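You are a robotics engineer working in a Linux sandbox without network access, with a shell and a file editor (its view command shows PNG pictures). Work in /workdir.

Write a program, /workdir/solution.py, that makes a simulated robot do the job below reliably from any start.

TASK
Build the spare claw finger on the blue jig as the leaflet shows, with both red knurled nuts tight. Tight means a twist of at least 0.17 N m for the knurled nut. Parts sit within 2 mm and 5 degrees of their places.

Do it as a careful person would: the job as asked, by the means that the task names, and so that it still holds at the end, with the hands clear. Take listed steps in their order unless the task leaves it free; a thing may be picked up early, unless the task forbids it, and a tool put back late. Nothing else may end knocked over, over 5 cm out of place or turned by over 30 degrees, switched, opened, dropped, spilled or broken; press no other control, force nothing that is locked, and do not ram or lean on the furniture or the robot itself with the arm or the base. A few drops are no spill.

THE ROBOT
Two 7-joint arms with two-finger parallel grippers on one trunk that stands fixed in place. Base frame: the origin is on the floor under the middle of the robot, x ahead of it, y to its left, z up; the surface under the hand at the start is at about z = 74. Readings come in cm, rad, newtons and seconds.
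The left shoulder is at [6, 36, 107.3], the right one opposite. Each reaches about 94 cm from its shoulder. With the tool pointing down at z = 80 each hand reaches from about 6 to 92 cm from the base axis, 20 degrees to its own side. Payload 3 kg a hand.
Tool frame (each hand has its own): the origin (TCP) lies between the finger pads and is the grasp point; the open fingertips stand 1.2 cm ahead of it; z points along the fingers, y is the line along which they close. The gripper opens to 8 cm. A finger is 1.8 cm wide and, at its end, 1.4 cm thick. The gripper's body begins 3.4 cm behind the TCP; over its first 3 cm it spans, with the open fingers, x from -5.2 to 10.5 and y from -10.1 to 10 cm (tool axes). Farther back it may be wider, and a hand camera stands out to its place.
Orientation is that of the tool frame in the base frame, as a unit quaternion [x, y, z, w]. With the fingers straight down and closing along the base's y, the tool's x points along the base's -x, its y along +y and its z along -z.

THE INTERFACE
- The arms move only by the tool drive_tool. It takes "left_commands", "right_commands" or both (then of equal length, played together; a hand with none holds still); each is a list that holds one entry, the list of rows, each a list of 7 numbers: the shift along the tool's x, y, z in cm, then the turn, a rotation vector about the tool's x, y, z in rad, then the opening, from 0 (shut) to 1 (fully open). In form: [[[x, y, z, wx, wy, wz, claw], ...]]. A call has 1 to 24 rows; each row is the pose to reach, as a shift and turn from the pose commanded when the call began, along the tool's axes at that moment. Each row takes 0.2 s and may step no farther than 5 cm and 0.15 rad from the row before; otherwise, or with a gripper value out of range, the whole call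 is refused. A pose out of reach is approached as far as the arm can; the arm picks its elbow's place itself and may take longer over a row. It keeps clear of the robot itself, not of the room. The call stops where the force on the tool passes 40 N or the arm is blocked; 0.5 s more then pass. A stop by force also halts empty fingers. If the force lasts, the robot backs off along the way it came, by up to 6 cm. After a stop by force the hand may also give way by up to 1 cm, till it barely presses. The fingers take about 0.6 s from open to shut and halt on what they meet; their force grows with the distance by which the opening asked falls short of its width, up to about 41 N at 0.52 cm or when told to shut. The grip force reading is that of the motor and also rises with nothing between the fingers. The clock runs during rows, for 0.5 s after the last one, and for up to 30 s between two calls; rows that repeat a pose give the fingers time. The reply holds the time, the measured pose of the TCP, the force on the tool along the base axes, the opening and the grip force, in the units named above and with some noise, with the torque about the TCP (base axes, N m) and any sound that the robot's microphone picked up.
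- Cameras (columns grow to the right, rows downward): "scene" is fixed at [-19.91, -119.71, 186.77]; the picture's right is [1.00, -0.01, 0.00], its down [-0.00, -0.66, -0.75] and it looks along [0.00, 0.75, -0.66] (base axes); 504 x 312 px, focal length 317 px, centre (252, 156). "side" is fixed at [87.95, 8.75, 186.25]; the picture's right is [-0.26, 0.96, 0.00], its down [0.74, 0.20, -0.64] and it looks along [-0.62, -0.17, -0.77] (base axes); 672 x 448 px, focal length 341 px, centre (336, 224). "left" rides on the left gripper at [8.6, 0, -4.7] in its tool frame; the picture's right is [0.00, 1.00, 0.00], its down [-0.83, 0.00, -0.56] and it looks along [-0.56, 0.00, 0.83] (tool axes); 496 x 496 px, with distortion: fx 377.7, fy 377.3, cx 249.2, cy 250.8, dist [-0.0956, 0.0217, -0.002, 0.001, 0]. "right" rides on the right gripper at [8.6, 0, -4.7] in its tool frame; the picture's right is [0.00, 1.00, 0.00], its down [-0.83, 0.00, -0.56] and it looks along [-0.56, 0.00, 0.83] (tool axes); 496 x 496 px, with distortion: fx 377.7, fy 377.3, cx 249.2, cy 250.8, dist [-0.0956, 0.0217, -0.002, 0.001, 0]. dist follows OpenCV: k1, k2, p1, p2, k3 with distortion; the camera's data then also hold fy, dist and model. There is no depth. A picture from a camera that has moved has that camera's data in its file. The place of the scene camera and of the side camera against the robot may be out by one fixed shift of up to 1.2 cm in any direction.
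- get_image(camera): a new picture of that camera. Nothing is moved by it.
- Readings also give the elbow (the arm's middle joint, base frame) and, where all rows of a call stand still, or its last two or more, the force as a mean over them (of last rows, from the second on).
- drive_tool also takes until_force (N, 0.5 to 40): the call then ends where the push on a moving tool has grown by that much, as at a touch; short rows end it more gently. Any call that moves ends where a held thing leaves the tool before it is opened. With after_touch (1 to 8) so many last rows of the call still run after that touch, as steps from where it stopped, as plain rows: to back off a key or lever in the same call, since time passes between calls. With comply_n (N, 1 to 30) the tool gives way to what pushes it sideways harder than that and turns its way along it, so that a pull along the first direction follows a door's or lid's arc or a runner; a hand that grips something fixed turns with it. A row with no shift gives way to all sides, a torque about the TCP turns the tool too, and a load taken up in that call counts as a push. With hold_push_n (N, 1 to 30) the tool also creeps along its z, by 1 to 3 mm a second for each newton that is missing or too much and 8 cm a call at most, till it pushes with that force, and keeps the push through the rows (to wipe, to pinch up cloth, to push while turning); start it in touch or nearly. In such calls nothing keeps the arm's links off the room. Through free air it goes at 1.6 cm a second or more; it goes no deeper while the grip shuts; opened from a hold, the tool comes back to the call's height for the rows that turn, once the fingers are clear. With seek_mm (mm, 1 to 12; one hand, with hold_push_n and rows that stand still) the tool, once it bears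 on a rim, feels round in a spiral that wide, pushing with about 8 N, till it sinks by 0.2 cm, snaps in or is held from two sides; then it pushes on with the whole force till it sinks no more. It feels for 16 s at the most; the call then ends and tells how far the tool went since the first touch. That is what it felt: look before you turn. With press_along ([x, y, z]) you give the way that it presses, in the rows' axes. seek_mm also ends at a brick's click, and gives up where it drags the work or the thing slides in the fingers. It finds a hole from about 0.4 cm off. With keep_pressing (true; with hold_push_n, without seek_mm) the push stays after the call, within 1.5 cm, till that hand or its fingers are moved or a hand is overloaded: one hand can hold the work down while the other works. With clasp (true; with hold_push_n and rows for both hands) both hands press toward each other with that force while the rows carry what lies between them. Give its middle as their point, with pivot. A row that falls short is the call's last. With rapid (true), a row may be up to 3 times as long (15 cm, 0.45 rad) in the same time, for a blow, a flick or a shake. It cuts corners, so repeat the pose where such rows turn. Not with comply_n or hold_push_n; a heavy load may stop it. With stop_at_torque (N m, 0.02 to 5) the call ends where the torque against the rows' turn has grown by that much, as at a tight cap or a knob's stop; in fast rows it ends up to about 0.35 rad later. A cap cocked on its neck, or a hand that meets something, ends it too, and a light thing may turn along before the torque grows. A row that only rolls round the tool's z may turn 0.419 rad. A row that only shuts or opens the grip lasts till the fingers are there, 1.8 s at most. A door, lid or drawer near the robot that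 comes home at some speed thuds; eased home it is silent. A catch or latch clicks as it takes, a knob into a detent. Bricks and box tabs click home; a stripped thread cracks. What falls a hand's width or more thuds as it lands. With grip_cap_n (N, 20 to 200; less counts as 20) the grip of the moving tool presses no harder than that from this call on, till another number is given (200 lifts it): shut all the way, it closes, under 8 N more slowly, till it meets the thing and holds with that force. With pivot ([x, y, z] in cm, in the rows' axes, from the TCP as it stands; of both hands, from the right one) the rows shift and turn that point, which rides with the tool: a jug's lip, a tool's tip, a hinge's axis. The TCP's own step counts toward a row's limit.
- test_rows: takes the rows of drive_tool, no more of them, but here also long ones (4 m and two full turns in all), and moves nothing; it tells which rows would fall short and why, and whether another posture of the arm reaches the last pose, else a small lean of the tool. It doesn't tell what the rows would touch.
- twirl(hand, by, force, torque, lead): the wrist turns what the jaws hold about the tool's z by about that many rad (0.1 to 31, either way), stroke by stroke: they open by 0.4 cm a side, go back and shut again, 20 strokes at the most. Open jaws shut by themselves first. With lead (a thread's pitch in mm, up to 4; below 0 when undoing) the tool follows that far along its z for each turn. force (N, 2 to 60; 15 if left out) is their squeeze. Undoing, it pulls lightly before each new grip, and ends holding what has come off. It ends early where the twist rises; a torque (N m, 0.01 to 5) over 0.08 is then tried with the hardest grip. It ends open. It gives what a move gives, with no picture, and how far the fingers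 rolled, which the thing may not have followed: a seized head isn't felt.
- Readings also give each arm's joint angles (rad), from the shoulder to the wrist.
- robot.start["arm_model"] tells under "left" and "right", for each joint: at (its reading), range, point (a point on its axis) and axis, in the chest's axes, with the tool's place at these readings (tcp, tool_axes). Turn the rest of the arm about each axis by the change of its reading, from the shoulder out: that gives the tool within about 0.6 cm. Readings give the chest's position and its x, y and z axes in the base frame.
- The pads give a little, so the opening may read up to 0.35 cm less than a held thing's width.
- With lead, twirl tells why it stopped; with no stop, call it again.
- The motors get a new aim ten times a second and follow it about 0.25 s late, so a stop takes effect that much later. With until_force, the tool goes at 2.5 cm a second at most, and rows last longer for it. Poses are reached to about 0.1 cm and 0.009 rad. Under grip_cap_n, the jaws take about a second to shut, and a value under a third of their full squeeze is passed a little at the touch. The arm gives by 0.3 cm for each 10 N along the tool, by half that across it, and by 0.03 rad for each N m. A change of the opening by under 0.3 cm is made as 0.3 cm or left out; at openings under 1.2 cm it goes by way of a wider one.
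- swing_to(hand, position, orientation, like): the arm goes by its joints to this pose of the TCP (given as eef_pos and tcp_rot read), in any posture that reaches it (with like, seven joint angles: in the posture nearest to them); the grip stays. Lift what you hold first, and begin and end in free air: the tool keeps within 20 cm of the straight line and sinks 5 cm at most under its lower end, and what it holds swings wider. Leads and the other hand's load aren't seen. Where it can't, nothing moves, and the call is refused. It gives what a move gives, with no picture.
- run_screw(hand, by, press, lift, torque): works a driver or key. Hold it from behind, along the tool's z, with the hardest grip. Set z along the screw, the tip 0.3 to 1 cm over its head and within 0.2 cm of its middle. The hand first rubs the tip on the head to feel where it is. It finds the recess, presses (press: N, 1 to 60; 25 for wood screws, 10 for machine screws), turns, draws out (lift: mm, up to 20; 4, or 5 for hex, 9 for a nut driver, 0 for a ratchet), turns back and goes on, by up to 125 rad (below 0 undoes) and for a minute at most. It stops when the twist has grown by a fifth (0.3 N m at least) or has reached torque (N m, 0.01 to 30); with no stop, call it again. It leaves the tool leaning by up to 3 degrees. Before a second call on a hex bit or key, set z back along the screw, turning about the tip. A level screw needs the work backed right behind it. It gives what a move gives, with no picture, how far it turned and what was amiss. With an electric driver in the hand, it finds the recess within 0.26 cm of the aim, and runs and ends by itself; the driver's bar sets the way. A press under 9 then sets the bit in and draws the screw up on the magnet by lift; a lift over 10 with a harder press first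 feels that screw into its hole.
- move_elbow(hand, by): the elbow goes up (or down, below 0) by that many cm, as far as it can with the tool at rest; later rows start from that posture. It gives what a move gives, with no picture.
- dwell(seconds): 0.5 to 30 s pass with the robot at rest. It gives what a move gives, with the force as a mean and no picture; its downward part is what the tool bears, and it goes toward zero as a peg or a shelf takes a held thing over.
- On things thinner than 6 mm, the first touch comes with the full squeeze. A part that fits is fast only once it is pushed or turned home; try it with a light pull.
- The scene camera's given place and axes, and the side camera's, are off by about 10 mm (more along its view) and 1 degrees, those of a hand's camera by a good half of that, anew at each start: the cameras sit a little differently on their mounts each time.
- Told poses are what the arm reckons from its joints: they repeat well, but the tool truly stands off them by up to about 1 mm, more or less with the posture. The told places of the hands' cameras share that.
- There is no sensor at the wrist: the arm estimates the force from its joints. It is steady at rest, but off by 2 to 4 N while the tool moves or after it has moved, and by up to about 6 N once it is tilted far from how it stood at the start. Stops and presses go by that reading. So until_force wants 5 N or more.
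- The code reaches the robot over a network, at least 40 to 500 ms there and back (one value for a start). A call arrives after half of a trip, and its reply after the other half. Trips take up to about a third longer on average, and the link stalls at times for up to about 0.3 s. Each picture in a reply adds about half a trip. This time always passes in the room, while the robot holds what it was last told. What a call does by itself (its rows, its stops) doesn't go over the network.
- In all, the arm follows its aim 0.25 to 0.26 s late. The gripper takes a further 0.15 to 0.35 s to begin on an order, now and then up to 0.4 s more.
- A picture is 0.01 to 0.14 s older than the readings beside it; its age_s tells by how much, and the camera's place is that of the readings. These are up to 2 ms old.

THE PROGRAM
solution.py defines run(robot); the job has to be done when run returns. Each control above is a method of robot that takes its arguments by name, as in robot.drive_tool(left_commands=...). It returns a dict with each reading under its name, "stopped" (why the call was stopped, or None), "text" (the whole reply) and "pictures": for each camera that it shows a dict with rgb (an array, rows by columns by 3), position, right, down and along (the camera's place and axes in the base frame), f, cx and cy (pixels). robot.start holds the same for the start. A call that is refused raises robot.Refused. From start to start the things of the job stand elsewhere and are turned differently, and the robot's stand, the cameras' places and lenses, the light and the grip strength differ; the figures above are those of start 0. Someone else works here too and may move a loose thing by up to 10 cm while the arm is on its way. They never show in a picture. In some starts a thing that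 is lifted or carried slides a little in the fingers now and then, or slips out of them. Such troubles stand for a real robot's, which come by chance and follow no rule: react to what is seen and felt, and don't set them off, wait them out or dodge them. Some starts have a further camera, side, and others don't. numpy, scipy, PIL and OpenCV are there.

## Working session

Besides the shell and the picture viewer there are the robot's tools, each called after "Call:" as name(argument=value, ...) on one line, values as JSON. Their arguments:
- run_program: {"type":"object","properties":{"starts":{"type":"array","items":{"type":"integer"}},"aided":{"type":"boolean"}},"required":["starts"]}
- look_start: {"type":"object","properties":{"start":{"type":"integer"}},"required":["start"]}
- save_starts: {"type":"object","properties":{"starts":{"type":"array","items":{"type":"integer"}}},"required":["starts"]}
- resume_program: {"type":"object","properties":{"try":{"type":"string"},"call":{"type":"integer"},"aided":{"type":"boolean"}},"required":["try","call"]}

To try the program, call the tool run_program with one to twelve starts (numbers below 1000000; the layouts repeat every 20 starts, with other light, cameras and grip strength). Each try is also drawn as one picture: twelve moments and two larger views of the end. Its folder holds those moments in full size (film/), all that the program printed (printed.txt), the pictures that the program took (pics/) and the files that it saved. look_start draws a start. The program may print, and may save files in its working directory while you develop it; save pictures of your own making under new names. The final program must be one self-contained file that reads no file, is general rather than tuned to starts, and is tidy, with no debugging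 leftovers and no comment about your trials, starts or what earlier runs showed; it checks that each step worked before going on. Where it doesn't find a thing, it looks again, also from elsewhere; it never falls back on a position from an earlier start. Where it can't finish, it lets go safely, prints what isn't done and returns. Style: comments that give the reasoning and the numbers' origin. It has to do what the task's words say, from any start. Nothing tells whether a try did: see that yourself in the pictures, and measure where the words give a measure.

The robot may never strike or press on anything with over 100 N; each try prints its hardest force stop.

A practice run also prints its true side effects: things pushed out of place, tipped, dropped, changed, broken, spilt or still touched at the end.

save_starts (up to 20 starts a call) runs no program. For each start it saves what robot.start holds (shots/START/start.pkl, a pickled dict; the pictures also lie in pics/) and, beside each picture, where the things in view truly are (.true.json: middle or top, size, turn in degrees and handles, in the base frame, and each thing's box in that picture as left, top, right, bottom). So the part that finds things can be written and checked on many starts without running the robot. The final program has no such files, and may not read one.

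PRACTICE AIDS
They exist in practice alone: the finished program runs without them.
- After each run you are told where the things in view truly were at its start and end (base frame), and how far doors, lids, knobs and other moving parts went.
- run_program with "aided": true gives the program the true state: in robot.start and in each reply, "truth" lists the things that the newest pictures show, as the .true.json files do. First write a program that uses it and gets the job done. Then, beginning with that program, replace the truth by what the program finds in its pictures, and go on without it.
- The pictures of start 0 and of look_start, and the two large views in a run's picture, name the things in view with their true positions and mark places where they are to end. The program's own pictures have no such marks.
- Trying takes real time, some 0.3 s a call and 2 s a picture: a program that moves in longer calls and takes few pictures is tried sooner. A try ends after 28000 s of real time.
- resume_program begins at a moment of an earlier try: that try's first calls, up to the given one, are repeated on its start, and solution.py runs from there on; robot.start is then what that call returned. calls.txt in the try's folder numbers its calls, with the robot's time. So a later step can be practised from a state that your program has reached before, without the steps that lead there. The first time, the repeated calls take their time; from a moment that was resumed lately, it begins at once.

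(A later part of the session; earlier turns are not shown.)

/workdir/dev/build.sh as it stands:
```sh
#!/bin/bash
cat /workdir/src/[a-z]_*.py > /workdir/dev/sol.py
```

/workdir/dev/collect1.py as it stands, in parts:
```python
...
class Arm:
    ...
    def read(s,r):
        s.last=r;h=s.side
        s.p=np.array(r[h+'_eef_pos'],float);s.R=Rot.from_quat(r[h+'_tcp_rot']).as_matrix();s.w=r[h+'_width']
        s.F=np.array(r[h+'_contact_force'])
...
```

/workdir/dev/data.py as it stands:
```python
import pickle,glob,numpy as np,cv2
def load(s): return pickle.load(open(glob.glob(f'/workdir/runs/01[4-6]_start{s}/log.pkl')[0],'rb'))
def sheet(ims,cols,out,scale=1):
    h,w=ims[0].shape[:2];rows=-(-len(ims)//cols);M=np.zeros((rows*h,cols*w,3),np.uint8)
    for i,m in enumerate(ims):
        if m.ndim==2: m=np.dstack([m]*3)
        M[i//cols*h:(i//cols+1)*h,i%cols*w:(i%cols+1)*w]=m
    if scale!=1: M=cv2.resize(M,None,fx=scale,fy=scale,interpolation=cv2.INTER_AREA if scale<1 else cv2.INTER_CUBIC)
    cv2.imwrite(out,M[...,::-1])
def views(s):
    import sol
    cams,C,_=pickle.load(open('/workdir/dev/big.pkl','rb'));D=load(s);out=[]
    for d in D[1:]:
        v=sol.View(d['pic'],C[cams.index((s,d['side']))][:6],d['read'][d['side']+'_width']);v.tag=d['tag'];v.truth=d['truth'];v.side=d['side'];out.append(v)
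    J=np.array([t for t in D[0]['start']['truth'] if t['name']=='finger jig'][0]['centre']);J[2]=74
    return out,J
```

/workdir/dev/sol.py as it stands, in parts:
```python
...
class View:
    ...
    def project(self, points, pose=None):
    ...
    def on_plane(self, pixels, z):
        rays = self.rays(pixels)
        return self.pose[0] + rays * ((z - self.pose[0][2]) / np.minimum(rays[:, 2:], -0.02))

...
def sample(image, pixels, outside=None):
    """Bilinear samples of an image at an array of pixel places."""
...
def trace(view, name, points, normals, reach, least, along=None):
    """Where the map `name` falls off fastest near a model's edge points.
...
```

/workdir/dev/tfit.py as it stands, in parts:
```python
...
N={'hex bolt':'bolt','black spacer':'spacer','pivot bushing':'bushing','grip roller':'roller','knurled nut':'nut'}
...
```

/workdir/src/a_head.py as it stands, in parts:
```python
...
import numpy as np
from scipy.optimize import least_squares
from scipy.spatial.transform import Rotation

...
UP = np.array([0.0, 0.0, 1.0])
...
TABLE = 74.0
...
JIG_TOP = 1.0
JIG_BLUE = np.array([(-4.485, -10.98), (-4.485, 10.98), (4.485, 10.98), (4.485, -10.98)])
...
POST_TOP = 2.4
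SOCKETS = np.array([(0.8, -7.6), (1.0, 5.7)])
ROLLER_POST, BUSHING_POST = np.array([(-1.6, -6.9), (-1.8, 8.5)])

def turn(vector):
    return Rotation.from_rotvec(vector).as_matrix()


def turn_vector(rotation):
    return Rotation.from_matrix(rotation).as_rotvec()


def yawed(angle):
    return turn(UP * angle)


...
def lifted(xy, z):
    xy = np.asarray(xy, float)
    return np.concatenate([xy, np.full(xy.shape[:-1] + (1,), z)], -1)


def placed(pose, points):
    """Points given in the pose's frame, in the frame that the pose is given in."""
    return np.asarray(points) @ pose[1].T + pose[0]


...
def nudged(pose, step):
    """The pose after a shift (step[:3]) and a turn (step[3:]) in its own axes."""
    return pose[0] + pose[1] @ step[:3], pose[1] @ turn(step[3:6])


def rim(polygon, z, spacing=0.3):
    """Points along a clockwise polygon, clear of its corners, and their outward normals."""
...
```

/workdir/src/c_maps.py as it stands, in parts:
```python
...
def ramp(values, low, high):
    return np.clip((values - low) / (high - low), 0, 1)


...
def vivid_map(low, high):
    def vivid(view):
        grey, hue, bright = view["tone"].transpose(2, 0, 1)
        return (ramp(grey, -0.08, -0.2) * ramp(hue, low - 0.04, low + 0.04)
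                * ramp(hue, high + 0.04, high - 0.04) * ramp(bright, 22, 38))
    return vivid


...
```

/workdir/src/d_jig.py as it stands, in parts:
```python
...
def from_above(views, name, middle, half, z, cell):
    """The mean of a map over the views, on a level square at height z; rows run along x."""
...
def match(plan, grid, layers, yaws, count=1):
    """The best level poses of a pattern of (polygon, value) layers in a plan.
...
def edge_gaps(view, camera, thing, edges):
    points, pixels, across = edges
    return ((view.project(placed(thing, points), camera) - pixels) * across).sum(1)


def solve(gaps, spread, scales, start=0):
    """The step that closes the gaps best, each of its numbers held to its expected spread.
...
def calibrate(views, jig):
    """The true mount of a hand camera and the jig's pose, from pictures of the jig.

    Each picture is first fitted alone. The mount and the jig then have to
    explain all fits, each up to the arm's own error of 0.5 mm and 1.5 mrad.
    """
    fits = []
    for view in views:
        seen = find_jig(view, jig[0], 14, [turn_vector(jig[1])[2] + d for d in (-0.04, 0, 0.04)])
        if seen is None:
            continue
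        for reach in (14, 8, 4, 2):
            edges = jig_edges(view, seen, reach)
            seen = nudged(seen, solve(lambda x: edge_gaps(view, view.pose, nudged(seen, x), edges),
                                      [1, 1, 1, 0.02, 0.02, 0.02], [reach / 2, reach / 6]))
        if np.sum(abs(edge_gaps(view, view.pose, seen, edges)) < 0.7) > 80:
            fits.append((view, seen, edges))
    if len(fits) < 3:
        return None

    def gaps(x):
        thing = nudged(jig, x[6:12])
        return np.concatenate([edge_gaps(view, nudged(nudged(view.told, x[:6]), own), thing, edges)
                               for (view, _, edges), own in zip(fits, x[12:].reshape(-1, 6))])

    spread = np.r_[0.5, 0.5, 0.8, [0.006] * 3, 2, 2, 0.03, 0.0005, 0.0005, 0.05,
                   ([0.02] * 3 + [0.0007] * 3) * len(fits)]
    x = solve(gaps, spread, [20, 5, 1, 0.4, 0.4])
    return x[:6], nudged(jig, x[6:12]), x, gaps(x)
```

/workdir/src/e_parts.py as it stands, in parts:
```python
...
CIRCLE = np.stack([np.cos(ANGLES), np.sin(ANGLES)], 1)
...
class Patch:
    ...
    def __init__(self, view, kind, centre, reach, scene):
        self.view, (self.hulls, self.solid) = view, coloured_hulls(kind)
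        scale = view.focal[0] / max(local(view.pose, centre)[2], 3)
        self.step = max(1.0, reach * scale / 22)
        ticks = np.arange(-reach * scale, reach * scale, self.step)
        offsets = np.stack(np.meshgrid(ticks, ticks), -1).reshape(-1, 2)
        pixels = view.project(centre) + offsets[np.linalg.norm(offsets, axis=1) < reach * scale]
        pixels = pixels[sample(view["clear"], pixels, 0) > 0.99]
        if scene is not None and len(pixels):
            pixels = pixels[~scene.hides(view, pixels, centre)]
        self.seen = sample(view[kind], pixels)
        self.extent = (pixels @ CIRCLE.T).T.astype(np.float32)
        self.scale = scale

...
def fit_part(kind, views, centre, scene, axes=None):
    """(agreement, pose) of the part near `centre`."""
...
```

View /workdir/pics/a.png

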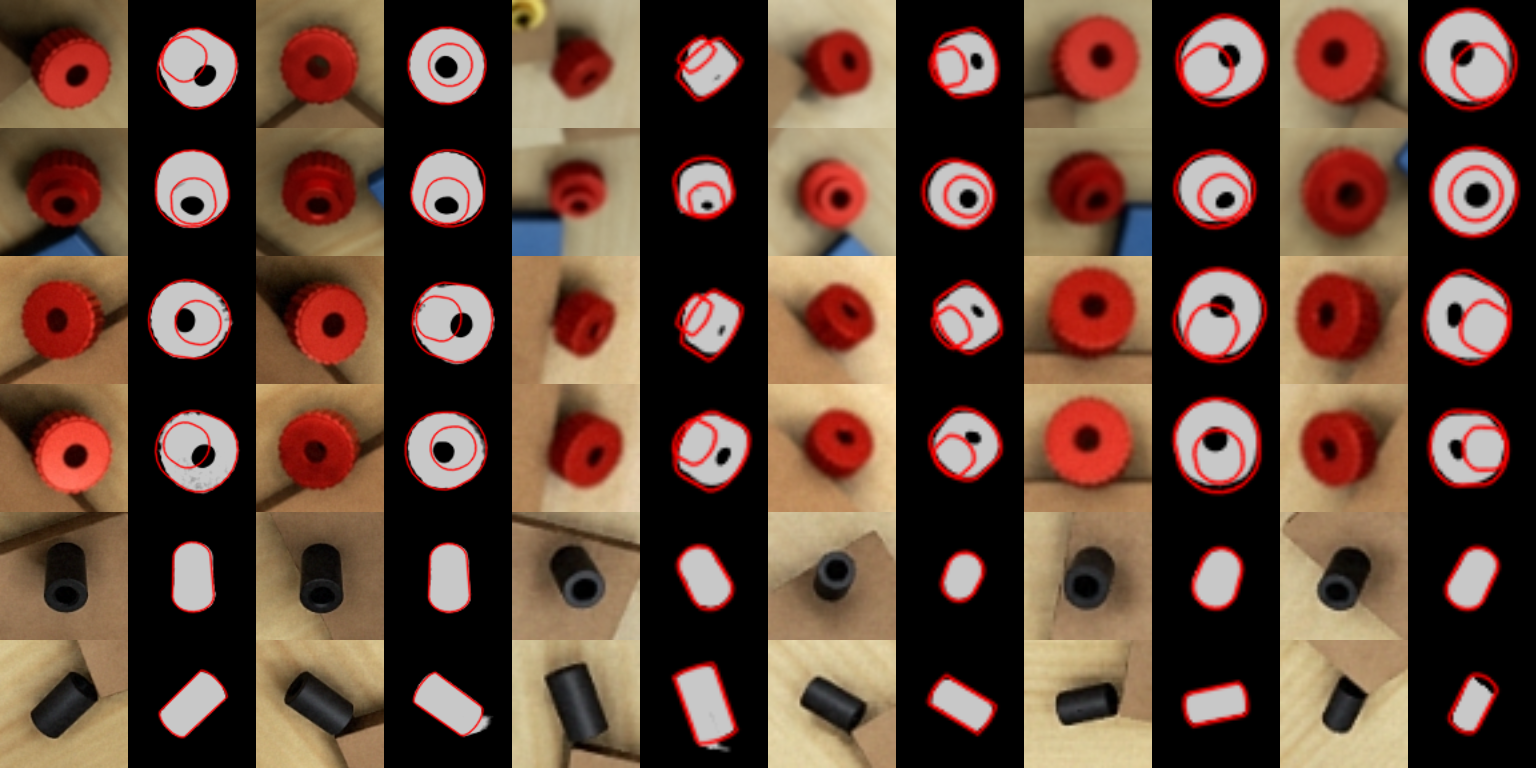

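```bash
cd /workdir/src; python - <<'E'
s=open('a_head.py').read()
s=s.replace('''

def turn(vector):''','''
# A plate, in the frame that the jig has when the plate lies on it, with z = 0 on its upper face.
PLATE = np.array([
    (-3.1, -7.2), (-2.8, -5.8), (0.4, -5.8), (0.2, 4.4), (-3.4, 7.6), (-3.0, 9.8),
    (-1.2, 10.0), (2.4, 6.4), (2.2, 4.4), (2.2, -8.2), (1.4, -9.2), (0.2, -9.2)])
PLATE_THICK = 0.4


def box(x0, x1, y0, y1):
    return np.array([(x0, y0), (x0, y1), (x1, y1), (x1, y0)], float)


# The board on and round which the small parts lie, with its two pale blocks and two pegs.
BOARD, BOARD_TOP = box(-9.1, 9.1, -9.1, 9.1), 1.1
BLOCKS, BLOCK_TOP = [box(-1.7, 1.7, -2.7, 8.3), box(4.3, 7.3, -2.7, 8.3)], 1.7
PEGS, PEG_TOP = np.array([(0, -5.6), (5.8, -5.6)]), 2.3


def turn(vector):''',1)
s=s.replace("from scipy.optimize import least_squares\n","")
open('a_head.py','w').write(s)
s=open('c_maps.py').read()
i=s.index('MAPS = ')
s=s[:i]+'''def pale_map(view):
    """About 2 higher on the table and on the pale blocks than on the brown boards."""
    return 10 * np.clip(view["tone"][..., 1], 0.4, 0.75)


def plate_map(view):
    return 100 * ramp(view["tone"][..., 0], 0, 0.4) * view["bolt"]


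def foreign_map(view):
    """1 on all that is not wood."""
    return abs(view["tone"][..., 0]) > 0.12


MAPS = {"clear": clear_map, "blue": blue_map, "yellow": yellow_map, "jig": jig_map, "tone": tone_map,
        "pale": pale_map, "light": lambda view: view.rgb[..., 1], "plate": plate_map, "foreign": foreign_map,
        "bolt": steel_map, "spacer": dark_map, "nut": nut_map,
        "roller": vivid_map(0.1, 0.45), "bushing": vivid_map(0.33, 1.0)}
'''
open('c_maps.py','w').write(s)
s=open('d_jig.py').read()
s=s.replace("    return x[:6], nudged(jig, x[6:12]), x, gaps(x)","    return x[:6], nudged(jig, x[6:12])")
s+='''

def fit_edges(views, name, outline, pose, spread, reaches):
    """(share of the visible outline that is met, pose) of a flat thing with this rim."""
    points, normals = outline
    for reach in reaches:
        edges = []
        for view in views:
            ok, pixels, across = trace(view, name, placed(pose, points), normals @ pose[1].T, reach, 12)
            edges.append((points[ok], pixels[ok], across[ok]))

        def gaps(x):
            return np.concatenate([edge_gaps(view, view.pose, nudged(pose, x), found)
                                   for view, found in zip(views, edges)])

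        step = solve(gaps, spread, [reach / 2, reach / 5])
        met, pose = np.sum(abs(gaps(step)) < 1), nudged(pose, step)
    return met / (sum(sample(view["clear"], view.project(placed(pose, points)), 0).sum() for view in views) + 10), pose


def find_board(views, middle):
    """The pose of the small parts' board, or None."""
    plan, grid = from_above(views, "pale", middle, 26, TABLE + BLOCK_TOP, 0.4)
    plan[plan == 0] = np.median(plan[plan > 0])
    plan -= np.median(plan)
    layers = [(BOARD * 1.17, 1), (BOARD, -0.75)] + [(block, 1) for block in BLOCKS]
    _, (at, axes) = match(plan, grid, layers, np.radians(np.arange(0, 360, 3)))[0]
    outline = [np.concatenate(column) for column in zip(*(rim(block, BLOCK_TOP) for block in BLOCKS))]
    share, pose = fit_edges(views, "light", outline, (at - UP * BLOCK_TOP, axes),
                            [1, 1, 1e-4, 1e-5, 1e-5, 0.1], (8, 4, 2))
    return pose if share > 0.35 else None


def fit_plate(views, pose, spread=(1, 1, 1, 0.05, 0.05, 0.1), reaches=(12, 6, 3, 2)):
    return fit_edges(views, "plate", rim(PLATE, -0.04), pose, spread, reaches)


def find_plates(views, middle, half):
    """The poses of the plates near `middle`: on their rails, on a board or on the table."""
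    found = []
    for z in (TABLE + 2.5, TABLE + 1):
        plan, grid = from_above(views, "plate", middle, half, z, 0.3)
        # What is grey all round the outline, such as the leaflet, scores nothing.
        layers = [(box(-4.5, 3.5, -10, 11), -0.4), (PLATE, 1)]
        for score, pose in match(plan, grid, layers, np.radians(np.arange(0, 360, 4)), 3):
            if score > 15:
                share, pose = fit_plate(views, pose)
                if share > 0.45 and all(np.linalg.norm(pose[0] - other[0]) > 1 for other in found):
                    found.append(pose)
    return found
'''
open('d_jig.py','w').write(s)
E
cat > f_scene.py <<'E'


# ---------------------------------------------------------------------------
# The table as a map of heights
# ---------------------------------------------------------------------------
class Scene:
    """How high things stand round the jig, in cells of 1 mm."""
    CELL = 0.1

    def __init__(self, jig, board=None, clutter=None):
        self.corner = jig[0][:2] - (40, 60)
        self.height = np.full((800, 1200), TABLE, np.float32)
        if clutter is not None:
            self.height += clutter
        self.add(placed(jig, lifted(JIG_BLUE, JIG_TOP + 0.06)))
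        for post, radius in zip((*SOCKETS, ROLLER_POST, BUSHING_POST), (1.0, 1.0, 0.8, 0.8)):
            self.add(placed(jig, lifted(post + radius * CIRCLE, POST_TOP)))
        if board is not None:
            self.add(placed(board, lifted(BOARD, BOARD_TOP)))
            for block in BLOCKS:
                self.add(placed(board, lifted(block, BLOCK_TOP)))
            for peg in PEGS:
                self.add(placed(board, lifted(peg + 0.3 * CIRCLE, PEG_TOP)))

    def add(self, points, convex=True):
        """Raise the map under these points, to the highest of them."""
        cells = ((points[:, :2] - self.corner) / self.CELL)[:, ::-1].round().astype(np.int32)
        under = np.zeros(self.height.shape, np.uint8)
        cv2.fillPoly(under, [cv2.convexHull(cells) if convex else cells], 1)
        np.maximum(self.height, points[:, 2].max(), out=self.height, where=under > 0)
        self.grown = {}

    def at(self, points, margin=0.0):
        """The greatest height within `margin` of each point."""
        if margin not in self.grown:
            size = 2 * round(margin / self.CELL) + 1
            self.grown[margin] = cv2.dilate(self.height, cv2.getStructuringElement(cv2.MORPH_ELLIPSE, (size, size)))
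        cells = np.clip(((points[..., :2] - self.corner) / self.CELL + 0.5).astype(int), 0,
                        np.array(self.height.shape) - 1)
        return self.grown[margin][cells[..., 0], cells[..., 1]]

    def room(self, points, margin):
        """How far the points could sink before one comes within `margin` of something's side or top."""
        return (points[..., 2] - self.at(points, margin)).min(-1)

    def hides(self, view, pixels, centre):
        """Which of these pixels show something that stands before a part at `centre`."""
        hidden, eye, rays = np.zeros(len(pixels), bool), view.pose[0], view.rays(pixels)
        for z in self.at(centre) + np.arange(0.2, 2.6, 0.35):
            points = eye + rays * ((z - eye[2]) / np.minimum(rays[:, 2:], -0.02))
            hidden |= (self.at(points) > z) & ((points - centre)[:, :2] @ (eye - centre)[:2] > 0)
        return hidden


def find_clutter(views, jig):
    """Heights for what stands behind the work, such as the leaflet.

    That is whatever is over 4 cm wide and is not wood in any picture. Only its
    foot is seen for sure, so it is taken to rise steeply from there.
    """
    plan, grid = from_above(views, "foreign", jig[0], 60, TABLE, 0.5)
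    behind = (grid[..., 0] > jig[0][0] + 7) & (abs(grid[..., 1] - jig[0][1]) < 45)
    foot = cv2.morphologyEx(np.uint8((plan > 0.8) & behind), cv2.MORPH_CLOSE, np.ones((3, 3)))
    foot = cv2.morphologyEx(foot, cv2.MORPH_OPEN, cv2.getStructuringElement(cv2.MORPH_ELLIPSE, (9, 9)))
    # Behind its foot it hides the table, so it may go on there.
    foot = np.maximum.accumulate(foot, 0)
    rise = np.minimum(foot * 1.0 + 1.5 * cv2.distanceTransform(foot, cv2.DIST_L2, 3), 30)
    return cv2.resize(rise[40:200, :240].astype(np.float32), (1200, 800))


def likely_places(views, kind, middle, half, top, scene):
    """Places, best first, at which all pictures show a small spot of the part's colour."""
    ticks = np.arange(-half, half, 0.35)
    grid = np.stack(np.meshgrid(ticks + middle[0], ticks + middle[1], np.arange(TABLE + 0.5, top, 0.6),
                                indexing="ij"), -1).reshape(len(ticks), -1, 3)
    total, count = 0, 0
    for view in views:
        scale = view.focal[0] / np.linalg.norm(view.on_plane([view.centre], TABLE)[0] - view.pose[0])
        colour = view[kind] * view["clear"]
        spots = cv2.GaussianBlur(colour, (0, 0), 0.5 * scale) - 1.5 * cv2.GaussianBlur(colour, (0, 0), 1.8 * scale)
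        pixels = view.project(grid)
        seen = sample(view["clear"], pixels, 0)
        total, count = total + seen * np.sqrt(np.clip(sample(spots, pixels), 0, 0.3)), count + seen
    score = total / (count + 0.5) * (count > 1.5) * (grid[..., 2] > scene.at(grid, 0.1) + 0.1)
    strong = score > 0.14
    grid, score = grid[strong], score[strong]
    while len(score) and score.max() > 0:
        best = grid[score.argmax()]
        yield best
        score[np.linalg.norm((grid - best) * (1, 1, 0.3), axis=1) < 1.6] = 0
E
python - <<'E'
s=open('/workdir/src/e_parts.py').read()
s=s.replace('''        if scene is not None and len(pixels):
            pixels = pixels[~scene.hides(view, pixels, centre)]
''','''        if scene is not None and len(pixels):
            pixels = pixels[(sample(view[kind], pixels) > 0.5) | ~scene.hides(view, pixels, centre)]
''')
open('/workdir/src/e_parts.py','w').write(s)
E
cd ../dev; ./build.sh; cat > tsurvey.py <<'E'
from tfit import *
import itertools
rs={}
for s in range(20+int(sys.argv[1]),40,2):
    V,J=views(s);jig=(J,np.eye(3));S=[v for v in V if v.tag=='survey'];t0=time.time()
    TT={(t['name'],tuple(t['centre'])):t for v in S for t in v.truth}.values()
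    b=find_board(S,J+[-2,-26,0]);tb=[t for t in TT if t['name']=='bolt board'][0]
    PV=[v for v in V if v.tag=='plates'];pl=find_plates(PV,J+[-3,27,0],22)
    tp=[t for t in {tuple(t['centre']):t for v in PV for t in v.truth if t['name']=='finger plate'}.values()]
    pe=[min((placed(p,[-.5,.4,-.2])-t['centre'] for t in tp),key=np.linalg.norm) for p in pl]
    cl=find_clutter([v for v in V if v.tag in('survey','cal','plates')],jig);sc=Scene(jig,b,cl)
    print(s,'board',(b[0]-tb['centre'])[:2],round(np.degrees(turn_vector(b[1])[2])-tb['yaw']-90,1),'plates',*pe,round(time.time()-t0,1))
    im=np.clip((sc.height-74)*30,0,255).astype(np.uint8);im=np.dstack([im]*3)
    for t in {t['name']:t for v in V for t in v.truth}.values():
        if 'leaflet' in t['name'] or 'towel' in t['name']:
            q=placed((np.array(t['centre']),yawed(np.radians(t['yaw']))),lifted(box(-.5,.5,-.5,.5)*t['size'][:2],0))
            cv2.polylines(im,[((q[:,:2]-sc.corner)*10)[:,::-1].astype(np.int32)],True,(255,0,0),4)
    cv2.imwrite(f'/tmp/h{s}.png',cv2.resize(im,None,fx=.25,fy=.25,interpolation=cv2.INTER_AREA))
    for name,kind in N.items():
        T=[t for t in TT if t['name']==name];o=[]
        for c in itertools.islice(likely_places(S,kind,J+[-2,-24,0],24,78,sc),len(T)+2):
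            a,pose=fit_part(kind,S,c,sc)
            t=min(T,key=lambda t:np.linalg.norm(t['centre']-pose[0]));d=np.linalg.norm(t['centre']-pose[0])
            tilt=np.degrees(np.arccos(pose[1][2,2]));tt=t['tilt']
            if kind not in('nut','bolt'): tilt,tt=min(tilt,180-tilt),min(tt,180-tt)
            o.append((a,d,tilt,tt,pose[0]-J))
        rs[s,kind]=len(T),o
pickle.dump(rs,open(f'/tmp/rs{sys.argv[1]}.pkl','wb'))
E
cat > tsurvey2.py <<'E'
import pickle,numpy as np,cv2
from data import sheet
np.set_printoptions(suppress=True,precision=1)
rs={**pickle.load(open('/tmp/rs0.pkl','rb')),**pickle.load(open('/tmp/rs1.pkl','rb'))}
for kind in('bolt','spacer','roller','bushing','nut'):
    g=[(s,*x) for (s,k),(n,o) in rs.items() if k==kind for x in o]
    good=[x for x in g if x[2]<.7];bad=sorted([x for x in g if x[2]>=.7],key=lambda x:-x[1])
    print(kind,'missed',[s for (s,k),(n,o) in rs.items() if k==kind and len({tuple((x[4]/2).round()) for x in o if x[1]<.7})<n],'good min',np.sort([x[1] for x in good])[:5].round(2).tolist(),'dmax',max(x[2] for x in good).round(2),'\n  bad',[(x[0],round(float(x[1]),2),x[5].round(1).tolist()) for x in bad[:5]],'\n  tilt',[(x[0],x[4],round(x[3])) for x in good if abs(x[3]-x[4])>8])
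sheet([cv2.imread(f'/tmp/h{s}.png') for s in range(20,40)],5,'/workdir/pics/a.png')
E
python tsurvey.py 0 > o1 & python tsurvey.py 1 > o2; wait; cat o1 o2; python tsurvey2.py
```

```text
20 board [0.05 0.02] 0.0 plates [0.01 0.02 0.06] [0.04 0.09 0.24] 1.2
21 board [-0.03 -0.12] -0.1 plates [-0.18  0.03  0.09] [-0.11  0.04  0.25] 1.3Traceback (most recent call last):
  File "/workdir/dev/tsurvey.py", line 16, in <module>
    q=placed((np.array(t['centre']),yawed(np.radians(t['yaw']))),lifted(box(-.5,.5,-.5,.5)*t['size'][:2],0))
                                                     ~^^^^^^^
KeyError: 'yaw'
Traceback (most recent call last):
  File "/workdir/dev/tsurvey.py", line 16, in <module>
    q=placed((np.array(t['centre']),yawed(np.radians(t['yaw']))),lifted(box(-.5,.5,-.5,.5)*t['size'][:2],0))
                                                     ~^^^^^^^
KeyError: 'yaw'
Traceback (most recent call last):
  File "/workdir/dev/tsurvey2.py", line 4, in <module>
    rs={**pickle.load(open('/tmp/rs0.pkl','rb')),**pickle.load(open('/tmp/rs1.pkl','rb'))}
                      ~~~~^^^^^^^^^^^^^^^^^^^^^
FileNotFoundError: [Errno 2] No such file or directory: '/tmp/rs0.pkl'
```

View /workdir/pics/a.png

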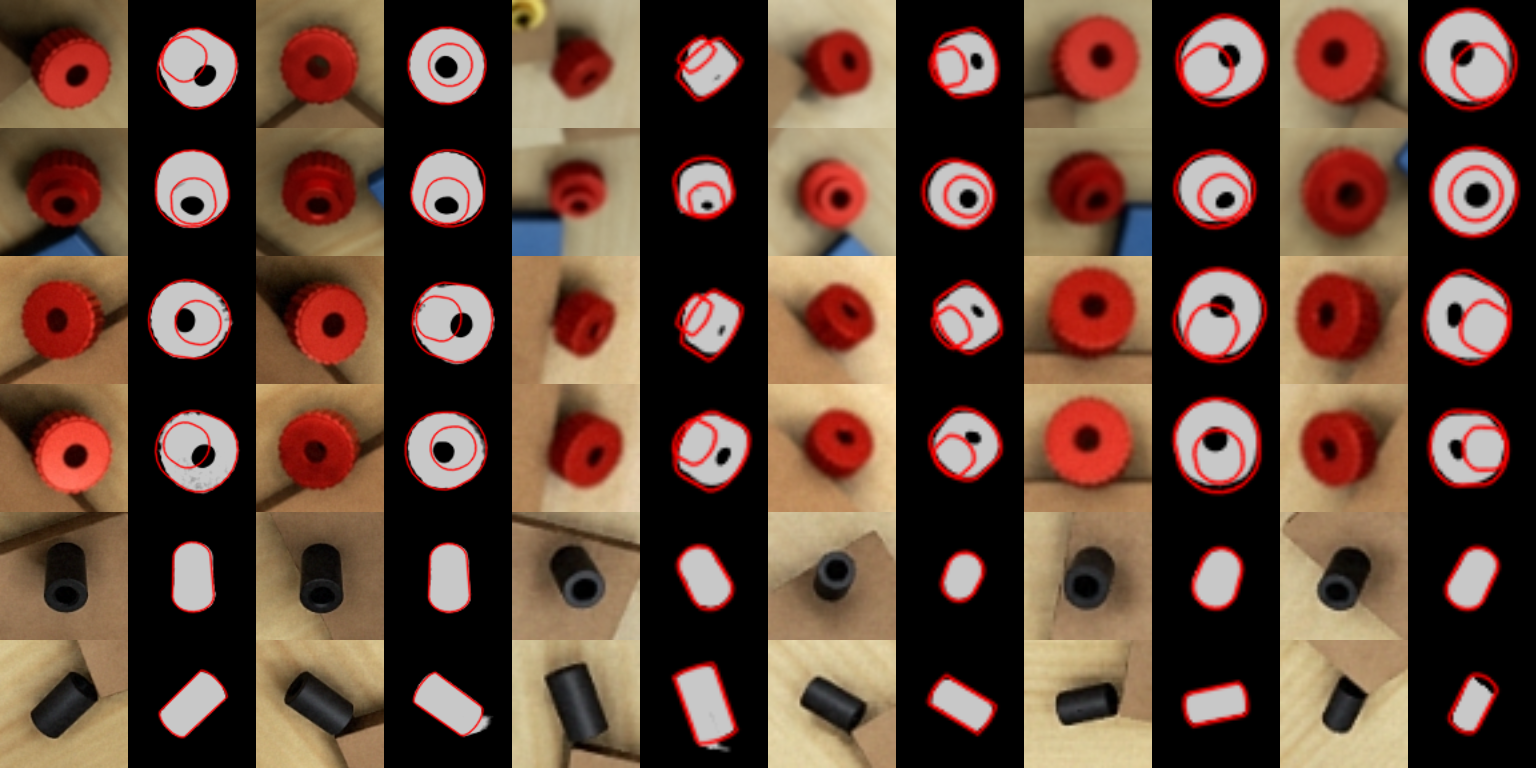

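```bash
cd /workdir/dev; sed -i "s/np.radians(t\['yaw'\]))),lifted/np.radians(t.get('yaw',0)))),lifted/" tsurvey.py; python tsurvey.py 0 > o1 & python tsurvey.py 1 > o2; wait; cat o1 o2; python tsurvey2.py
```

```text
20 board [0.05 0.02] 0.0 plates [0.01 0.02 0.06] [0.04 0.09 0.24] 1.2
21 board [-0.03 -0.12] -0.1 plates [-0.18  0.03  0.09] [-0.11  0.04  0.25] 1.1Traceback (most recent call last):
  File "/workdir/dev/tsurvey.py", line 16, in <module>
    q=placed((np.array(t['centre']),yawed(np.radians(t.get('yaw',0)))),lifted(box(-.5,.5,-.5,.5)*t['size'][:2],0))
                                                                                                 ~^^^^^^^^
KeyError: 'size'
Traceback (most recent call last):
  File "/workdir/dev/tsurvey.py", line 16, in <module>
    q=placed((np.array(t['centre']),yawed(np.radians(t.get('yaw',0)))),lifted(box(-.5,.5,-.5,.5)*t['size'][:2],0))
                                                                                                 ~^^^^^^^^
KeyError: 'size'
Traceback (most recent call last):
  File "/workdir/dev/tsurvey2.py", line 4, in <module>
    rs={**pickle.load(open('/tmp/rs0.pkl','rb')),**pickle.load(open('/tmp/rs1.pkl','rb'))}
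                      ~~~~^^^^^^^^^^^^^^^^^^^^^
FileNotFoundError: [Errno 2] No such file or directory: '/tmp/rs0.pkl'
```

```bash
cd /workdir/dev; sed -i "s/if 'leaflet' in t\['name'\] or 'towel' in t\['name'\]:/if 'leaflet' in t['name']:/" tsurvey.py; python tsurvey.py 0 > o1 & python tsurvey.py 1 > o2; wait; cat o1 o2; python tsurvey2.py
```

```text
20 board [0.05 0.02] 0.0 plates [0.01 0.02 0.06] [0.04 0.09 0.24] 1.4
22 board [ 0.02 -0.  ] 0.0 plates [0.1  0.03 0.28] [-0.09  0.03  0.14] 1.2
24 board [-0.08 -0.04] -0.1 plates [-0.09  0.05  0.16] [-0.08  0.07  0.  ] 0.8
26 board [-0.05 -0.02] 0.0 plates [-0.13 -0.01  0.09] [-0.11  0.   -0.04] 1.1
21 board [-0.03 -0.12] -0.1 plates [-0.18  0.03  0.09] [-0.11  0.04  0.25] 1.2
23 board [0.07 0.05] 0.1 plates [0.03 0.01 0.  ] [-0.03 -0.04 -0.07] 0.9
25 board [-0.06 -0.02] 0.0 plates [-0.25  0.1   0.1 ] [-0.18  0.11 -0.03] 1.2
27 board [ 0.07 -0.  ] -0.4 plates [0.08 0.06 0.31] [0.   0.05 0.13] 1.2
29 board [-0.03  0.04] 0.0 plates [-0.04  0.03 -0.03] [-0.01  0.05  0.11] 1.1
31 board [-0.06  0.07] -0.3 plates [-0.08  0.02  0.12] [ 0.02 -0.06  0.29] 1.1Traceback (most recent call last):
  File "/workdir/dev/tsurvey.py", line 12, in <module>
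    print(s,'board',(b[0]-tb['centre'])[:2],round(np.degrees(turn_vector(b[1])[2])-tb['yaw']-90,1),'plates',*pe,round(time.time()-t0,1))
                     ~^^^
TypeError: 'NoneType' object is not subscriptable
Traceback (most recent call last):
  File "/workdir/dev/tsurvey.py", line 12, in <module>
    print(s,'board',(b[0]-tb['centre'])[:2],round(np.degrees(turn_vector(b[1])[2])-tb['yaw']-90,1),'plates',*pe,round(time.time()-t0,1))
                     ~^^^
TypeError: 'NoneType' object is not subscriptable
Traceback (most recent call last):
  File "/workdir/dev/tsurvey2.py", line 4, in <module>
    rs={**pickle.load(open('/tmp/rs0.pkl','rb')),**pickle.load(open('/tmp/rs1.pkl','rb'))}
                      ~~~~^^^^^^^^^^^^^^^^^^^^^
FileNotFoundError: [Errno 2] No such file or directory: '/tmp/rs0.pkl'
```

```bash
cd /workdir/dev; cat > dbg.py <<'E'
from tfit import *
ims=[]
for s in (26,28,33):
    V,J=views(s);S=[v for v in V if v.tag=='survey']
    plan,grid=from_above(S,'pale',J+[-2,-26,0],26,75.7,.4)
    plan[plan == 0] = np.median(plan[plan > 0]);print(np.median(plan));plan -= np.median(plan)
    layers = [(BOARD * 1.17, 1), (BOARD, -0.75)] + [(block, 1) for block in BLOCKS]
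    m=match(plan, grid, layers, np.radians(np.arange(0, 360, 3)),2);print([(a,p[0]-J,turn_vector(p[1])) for a,p in m])
    ims.append(np.clip(plan*50+128,0,255).astype(np.uint8))
sheet(ims,3,'/workdir/pics/a.png',3)
E
python dbg.py
```

```text
6.1264257
[(0.8224830627441406, array([ -3.2, -24.4,   1.7]), array([0., 0., 0.])), (0.4957645833492279, array([ -3.2, -28. ,   1.7]), array([0., 0., 0.]))]
7.2339363
[(0.9724067449569702, array([ 14.8, -42.8,   1.7]), array([0.  , 0.  , 1.57])), (0.8845531940460205, array([ -1.2, -24. ,   1.7]), array([0.  , 0.  , 0.16]))]
7.2574897
[(0.9706416726112366, array([ 14.8, -42.8,   1.7]), array([0.  , 0.  , 1.57])), (0.8152145743370056, array([ -3.2, -24.4,   1.7]), array([0., 0., 0.]))]
```

View /workdir/pics/a.png

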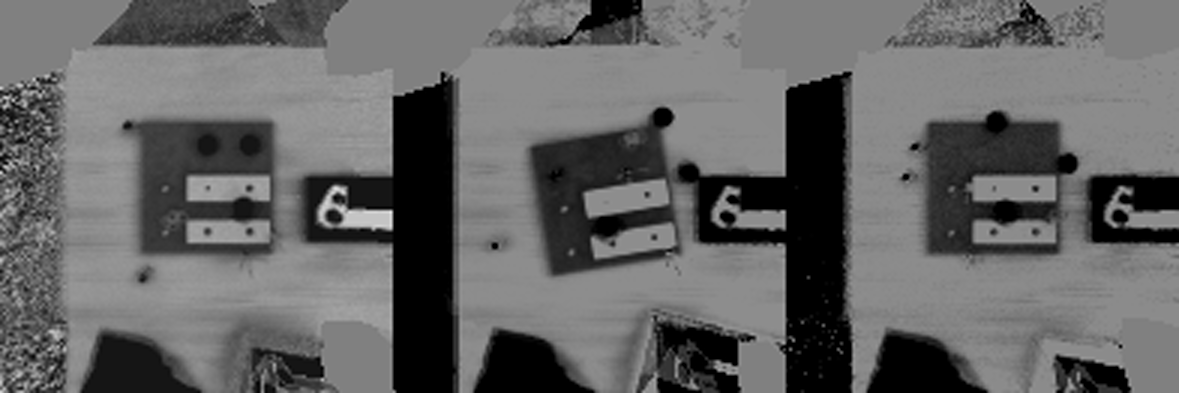

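```bash
cd /workdir/src; python - <<'E'
s=open('c_maps.py').read()
a=s.index('def pale_map');b=s.index('def plate_map')
s=s[:a]+'''def brown_map(view):
    """1 on wood that is redder than the table, -1 on other wood."""
    hue, wood = view["tone"][..., 1], 1 - view["foreign"]
    table = np.percentile(hue[wood > 0], 70) if wood.any() else 0
    return wood * (2 * ramp(table - hue, 0.05, 0.15) - 1)


'''+s[b:]
s=s.replace('"pale": pale_map','"brown": brown_map')
open('c_maps.py','w').write(s)
s=open('d_jig.py').read()
a=s.index('    plan, grid = from_above(views, "pale"');b=s.index('    _, (at, axes) = match(plan, grid, layers, np.radians(np.arange(0, 360, 3)))')
s=s[:a]+'''    plan, grid = from_above(views, "brown", middle, 26, TABLE + BLOCK_TOP, 0.4)
    layers = [(BOARD * 1.17, -1), (BOARD, 1)] + [(block, -1) for block in BLOCKS]
'''+s[b:]
open('d_jig.py','w').write(s)
E
cd ../dev; ./build.sh; python tsurvey.py 0 > o1 & python tsurvey.py 1 > o2; wait; cat o1 o2 | cut -c1-90; python tsurvey2.py
```

```text
20 board [0.05 0.02] 0.0 plates [0.01 0.02 0.06] [0.04 0.09 0.24] 1.3
22 board [ 0.02 -0.  ] 0.0 plates [0.1  0.03 0.28] [-0.09  0.03  0.14] 0.9
24 board [-0.08 -0.04] -0.1 plates [-0.09  0.05  0.16] [-0.08  0.07  0.  ] 0.8
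26 board [-0.05 -0.02] 0.0 plates [-0.13 -0.01  0.09] [-0.11  0.   -0.04] 1.1
28 board [ 0.02 -0.02] 0.5 plates [-0.02  0.01 -0.07] [-0.01 -0.03  0.  ] 1.2
30 board [0.01 0.02] -0.3 plates [-0.09  0.08  0.06] [-0.04  0.02  0.13] 0.8
32 board [0.06 0.01] 0.1 plates [0.08 0.08 0.06] [0.12 0.12 0.09] 0.9
34 board [-0.03 -0.03] -0.2 plates [-0.01 -0.03  0.08] [-0.1   0.01  0.02] 1.0
36 board [-0.01 -0.  ] 0.0 plates [0.01 0.01 0.28] [-0.04  0.06  0.08] 1.3
38 board [-0.02  0.07] 0.4 plates [-0.06  0.03  0.12] [-0.11  0.01  0.03] 1.0
21 board [-0.03 -0.12] -0.1 plates [-0.18  0.03  0.09] [-0.11  0.04  0.25] 0.8
23 board [0.07 0.05] 0.1 plates [0.03 0.01 0.  ] [-0.03 -0.04 -0.07] 1.2
25 board [-0.06 -0.02] 0.0 plates [-0.25  0.1   0.1 ] [-0.18  0.11 -0.03] 1.1
27 board [ 0.07 -0.  ] -0.4 plates [0.08 0.06 0.31] [0.   0.05 0.13] 1.1
29 board [-0.03  0.04] 0.0 plates [-0.04  0.03 -0.03] [-0.01  0.05  0.11] 0.9
31 board [-0.06  0.07] -0.3 plates [-0.08  0.02  0.12] [ 0.02 -0.06  0.29] 0.8
33 board [-0.01  0.01] 0.0 plates [-0.09  0.06  0.1 ] [-0.08  0.05 -0.06] 1.3
35 board [-0.02  0.03] -0.0 plates [-0.07  0.04  0.08] [-0.06 -0.02 -0.05] 1.3
37 board [ 0.03 -0.01] 0.0 plates [-0.02 -0.09 -0.01] [ 0.05 -0.04 -0.13] 1.2
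39 board [0.07 0.03] 0.0 plates [0.02 0.01 0.11] [0.04 0.07 0.01] 1.1
bolt missed [26, 34, 36, 23, 29, 31, 35] good min [0.53, 0.55, 0.55, 0.57, 0.59] dmax 0.62 
  bad [(24, 0.59, [-13.4, -18.9, 0.6]), (31, 0.55, [-12.5, -14.8, 0.5]), (31, 0.55, [4.3, -13.6, 0.8]), (28, 0.53, [17.7, -6.9, 0.6]), (35, 0.53, [22.2, -10.4, 2.7])] 
  tilt [(25, 94, 68), (35, 94, 72), (35, 94, 112)]
spacer missed [] good min [0.6499999761581421, 0.6700000166893005, 0.6800000071525574, 0.6899999976158142, 0.6899999976158142] dmax 0.29 
  bad [(32, 0.81, [-1.6, -6.9, 1.8]), (33, 0.81, [-1.6, -6.9, 1.8]), (39, 0.81, [-1.5, -6.9, 1.8]), (28, 0.8, [-1.6, -6.9, 1.8]), (31, 0.8, [-1.7, -6.8, 1.8])] 
  tilt [(20, 0, 9), (24, 0, 9), (26, 0, 10), (28, 0, 9), (32, 0, 11), (34, 0, 14), (36, 0, 11), (38, 0, 9), (21, 90, 71), (23, 0, 9), (27, 0, 8), (27, 0, 13), (31, 0, 9), (35, 0, 8), (37, 0, 13), (37, 0, 15)]
roller missed [] good min [0.7599999904632568, 0.7699999809265137, 0.7699999809265137, 0.7699999809265137, 0.7799999713897705] dmax 0.31 
  bad [(27, 0.39, [-10.7, -27.6, 1.9]), (23, 0.36, [-11.6, -28.4, 1.5]), (31, 0.33, [-9.4, -23.9, 1.4]), (35, 0.29, [-11.2, -26.3, 1.6]), (30, 0.13, [-11.4, -10.5, -0.6])] 
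  tilt [(20, 0, 89), (24, 0, 11), (26, 58, 69), (28, 0, 84), (28, 0, 10), (36, 0, 23), (36, 0, 10), (38, 0, 88), (21, 25, 34), (25, 61, 69), (27, 0, 89), (29, 0, 10), (33, 25, 73), (33, 25, 38), (37, 0, 13)]
bushing missed [] good min [0.6700000166893005, 0.699999988079071, 0.7200000286102295, 0.7599999904632568, 0.7699999809265137] dmax 0.61 
  bad [(29, 0.69, [1.2, -4.8, 1.1]), (26, 0.69, [1.2, -4.8, 1.3]), (35, 0.68, [-7.1, -18.8, 3.0]), (25, 0.66, [0.1, -26.2, 2.9]), (22, 0.66, [-8.6, -12.9, 1.7])] 
  tilt [(24, 53, 77), (30, 90, 82), (32, 90, 74), (36, 90, 78)]
nut missed [] good min [0.7799999713897705, 0.7799999713897705, 0.7799999713897705, 0.7900000214576721, 0.800000011920929] dmax 0.44 
  bad [] 
  tilt [(20, 0, 15), (26, 0, 11), (28, 24, 35), (28, 180, 29), (28, 180, 5), (28, 24, 34), (30, 180, 2), (30, 180, 2), (32, 0, 10), (32, 0, 12), (34, 0, 9), (34, 0, 8), (34, 0, 12), (36, 0, 17), (38, 180, 11), (38, 0, 9), (38, 180, 11), (23, 0, 10), (23, 0, 12), (25, 26, 34), (27, 55, 64), (27, 0, 12), (27, 0, 9), (27, 55, 64), (29, 24, 32), (29, 90, 78), (29, 90, 81), (29, 24, 32), (31, 0, 11), (31, 0, 10), (31, 0, 14), (33, 26, 43), (33, 0, 10), (35, 0, 14), (35, 0, 14), (37, 34, 45), (37, 34, 45), (39, 23, 31)]
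```

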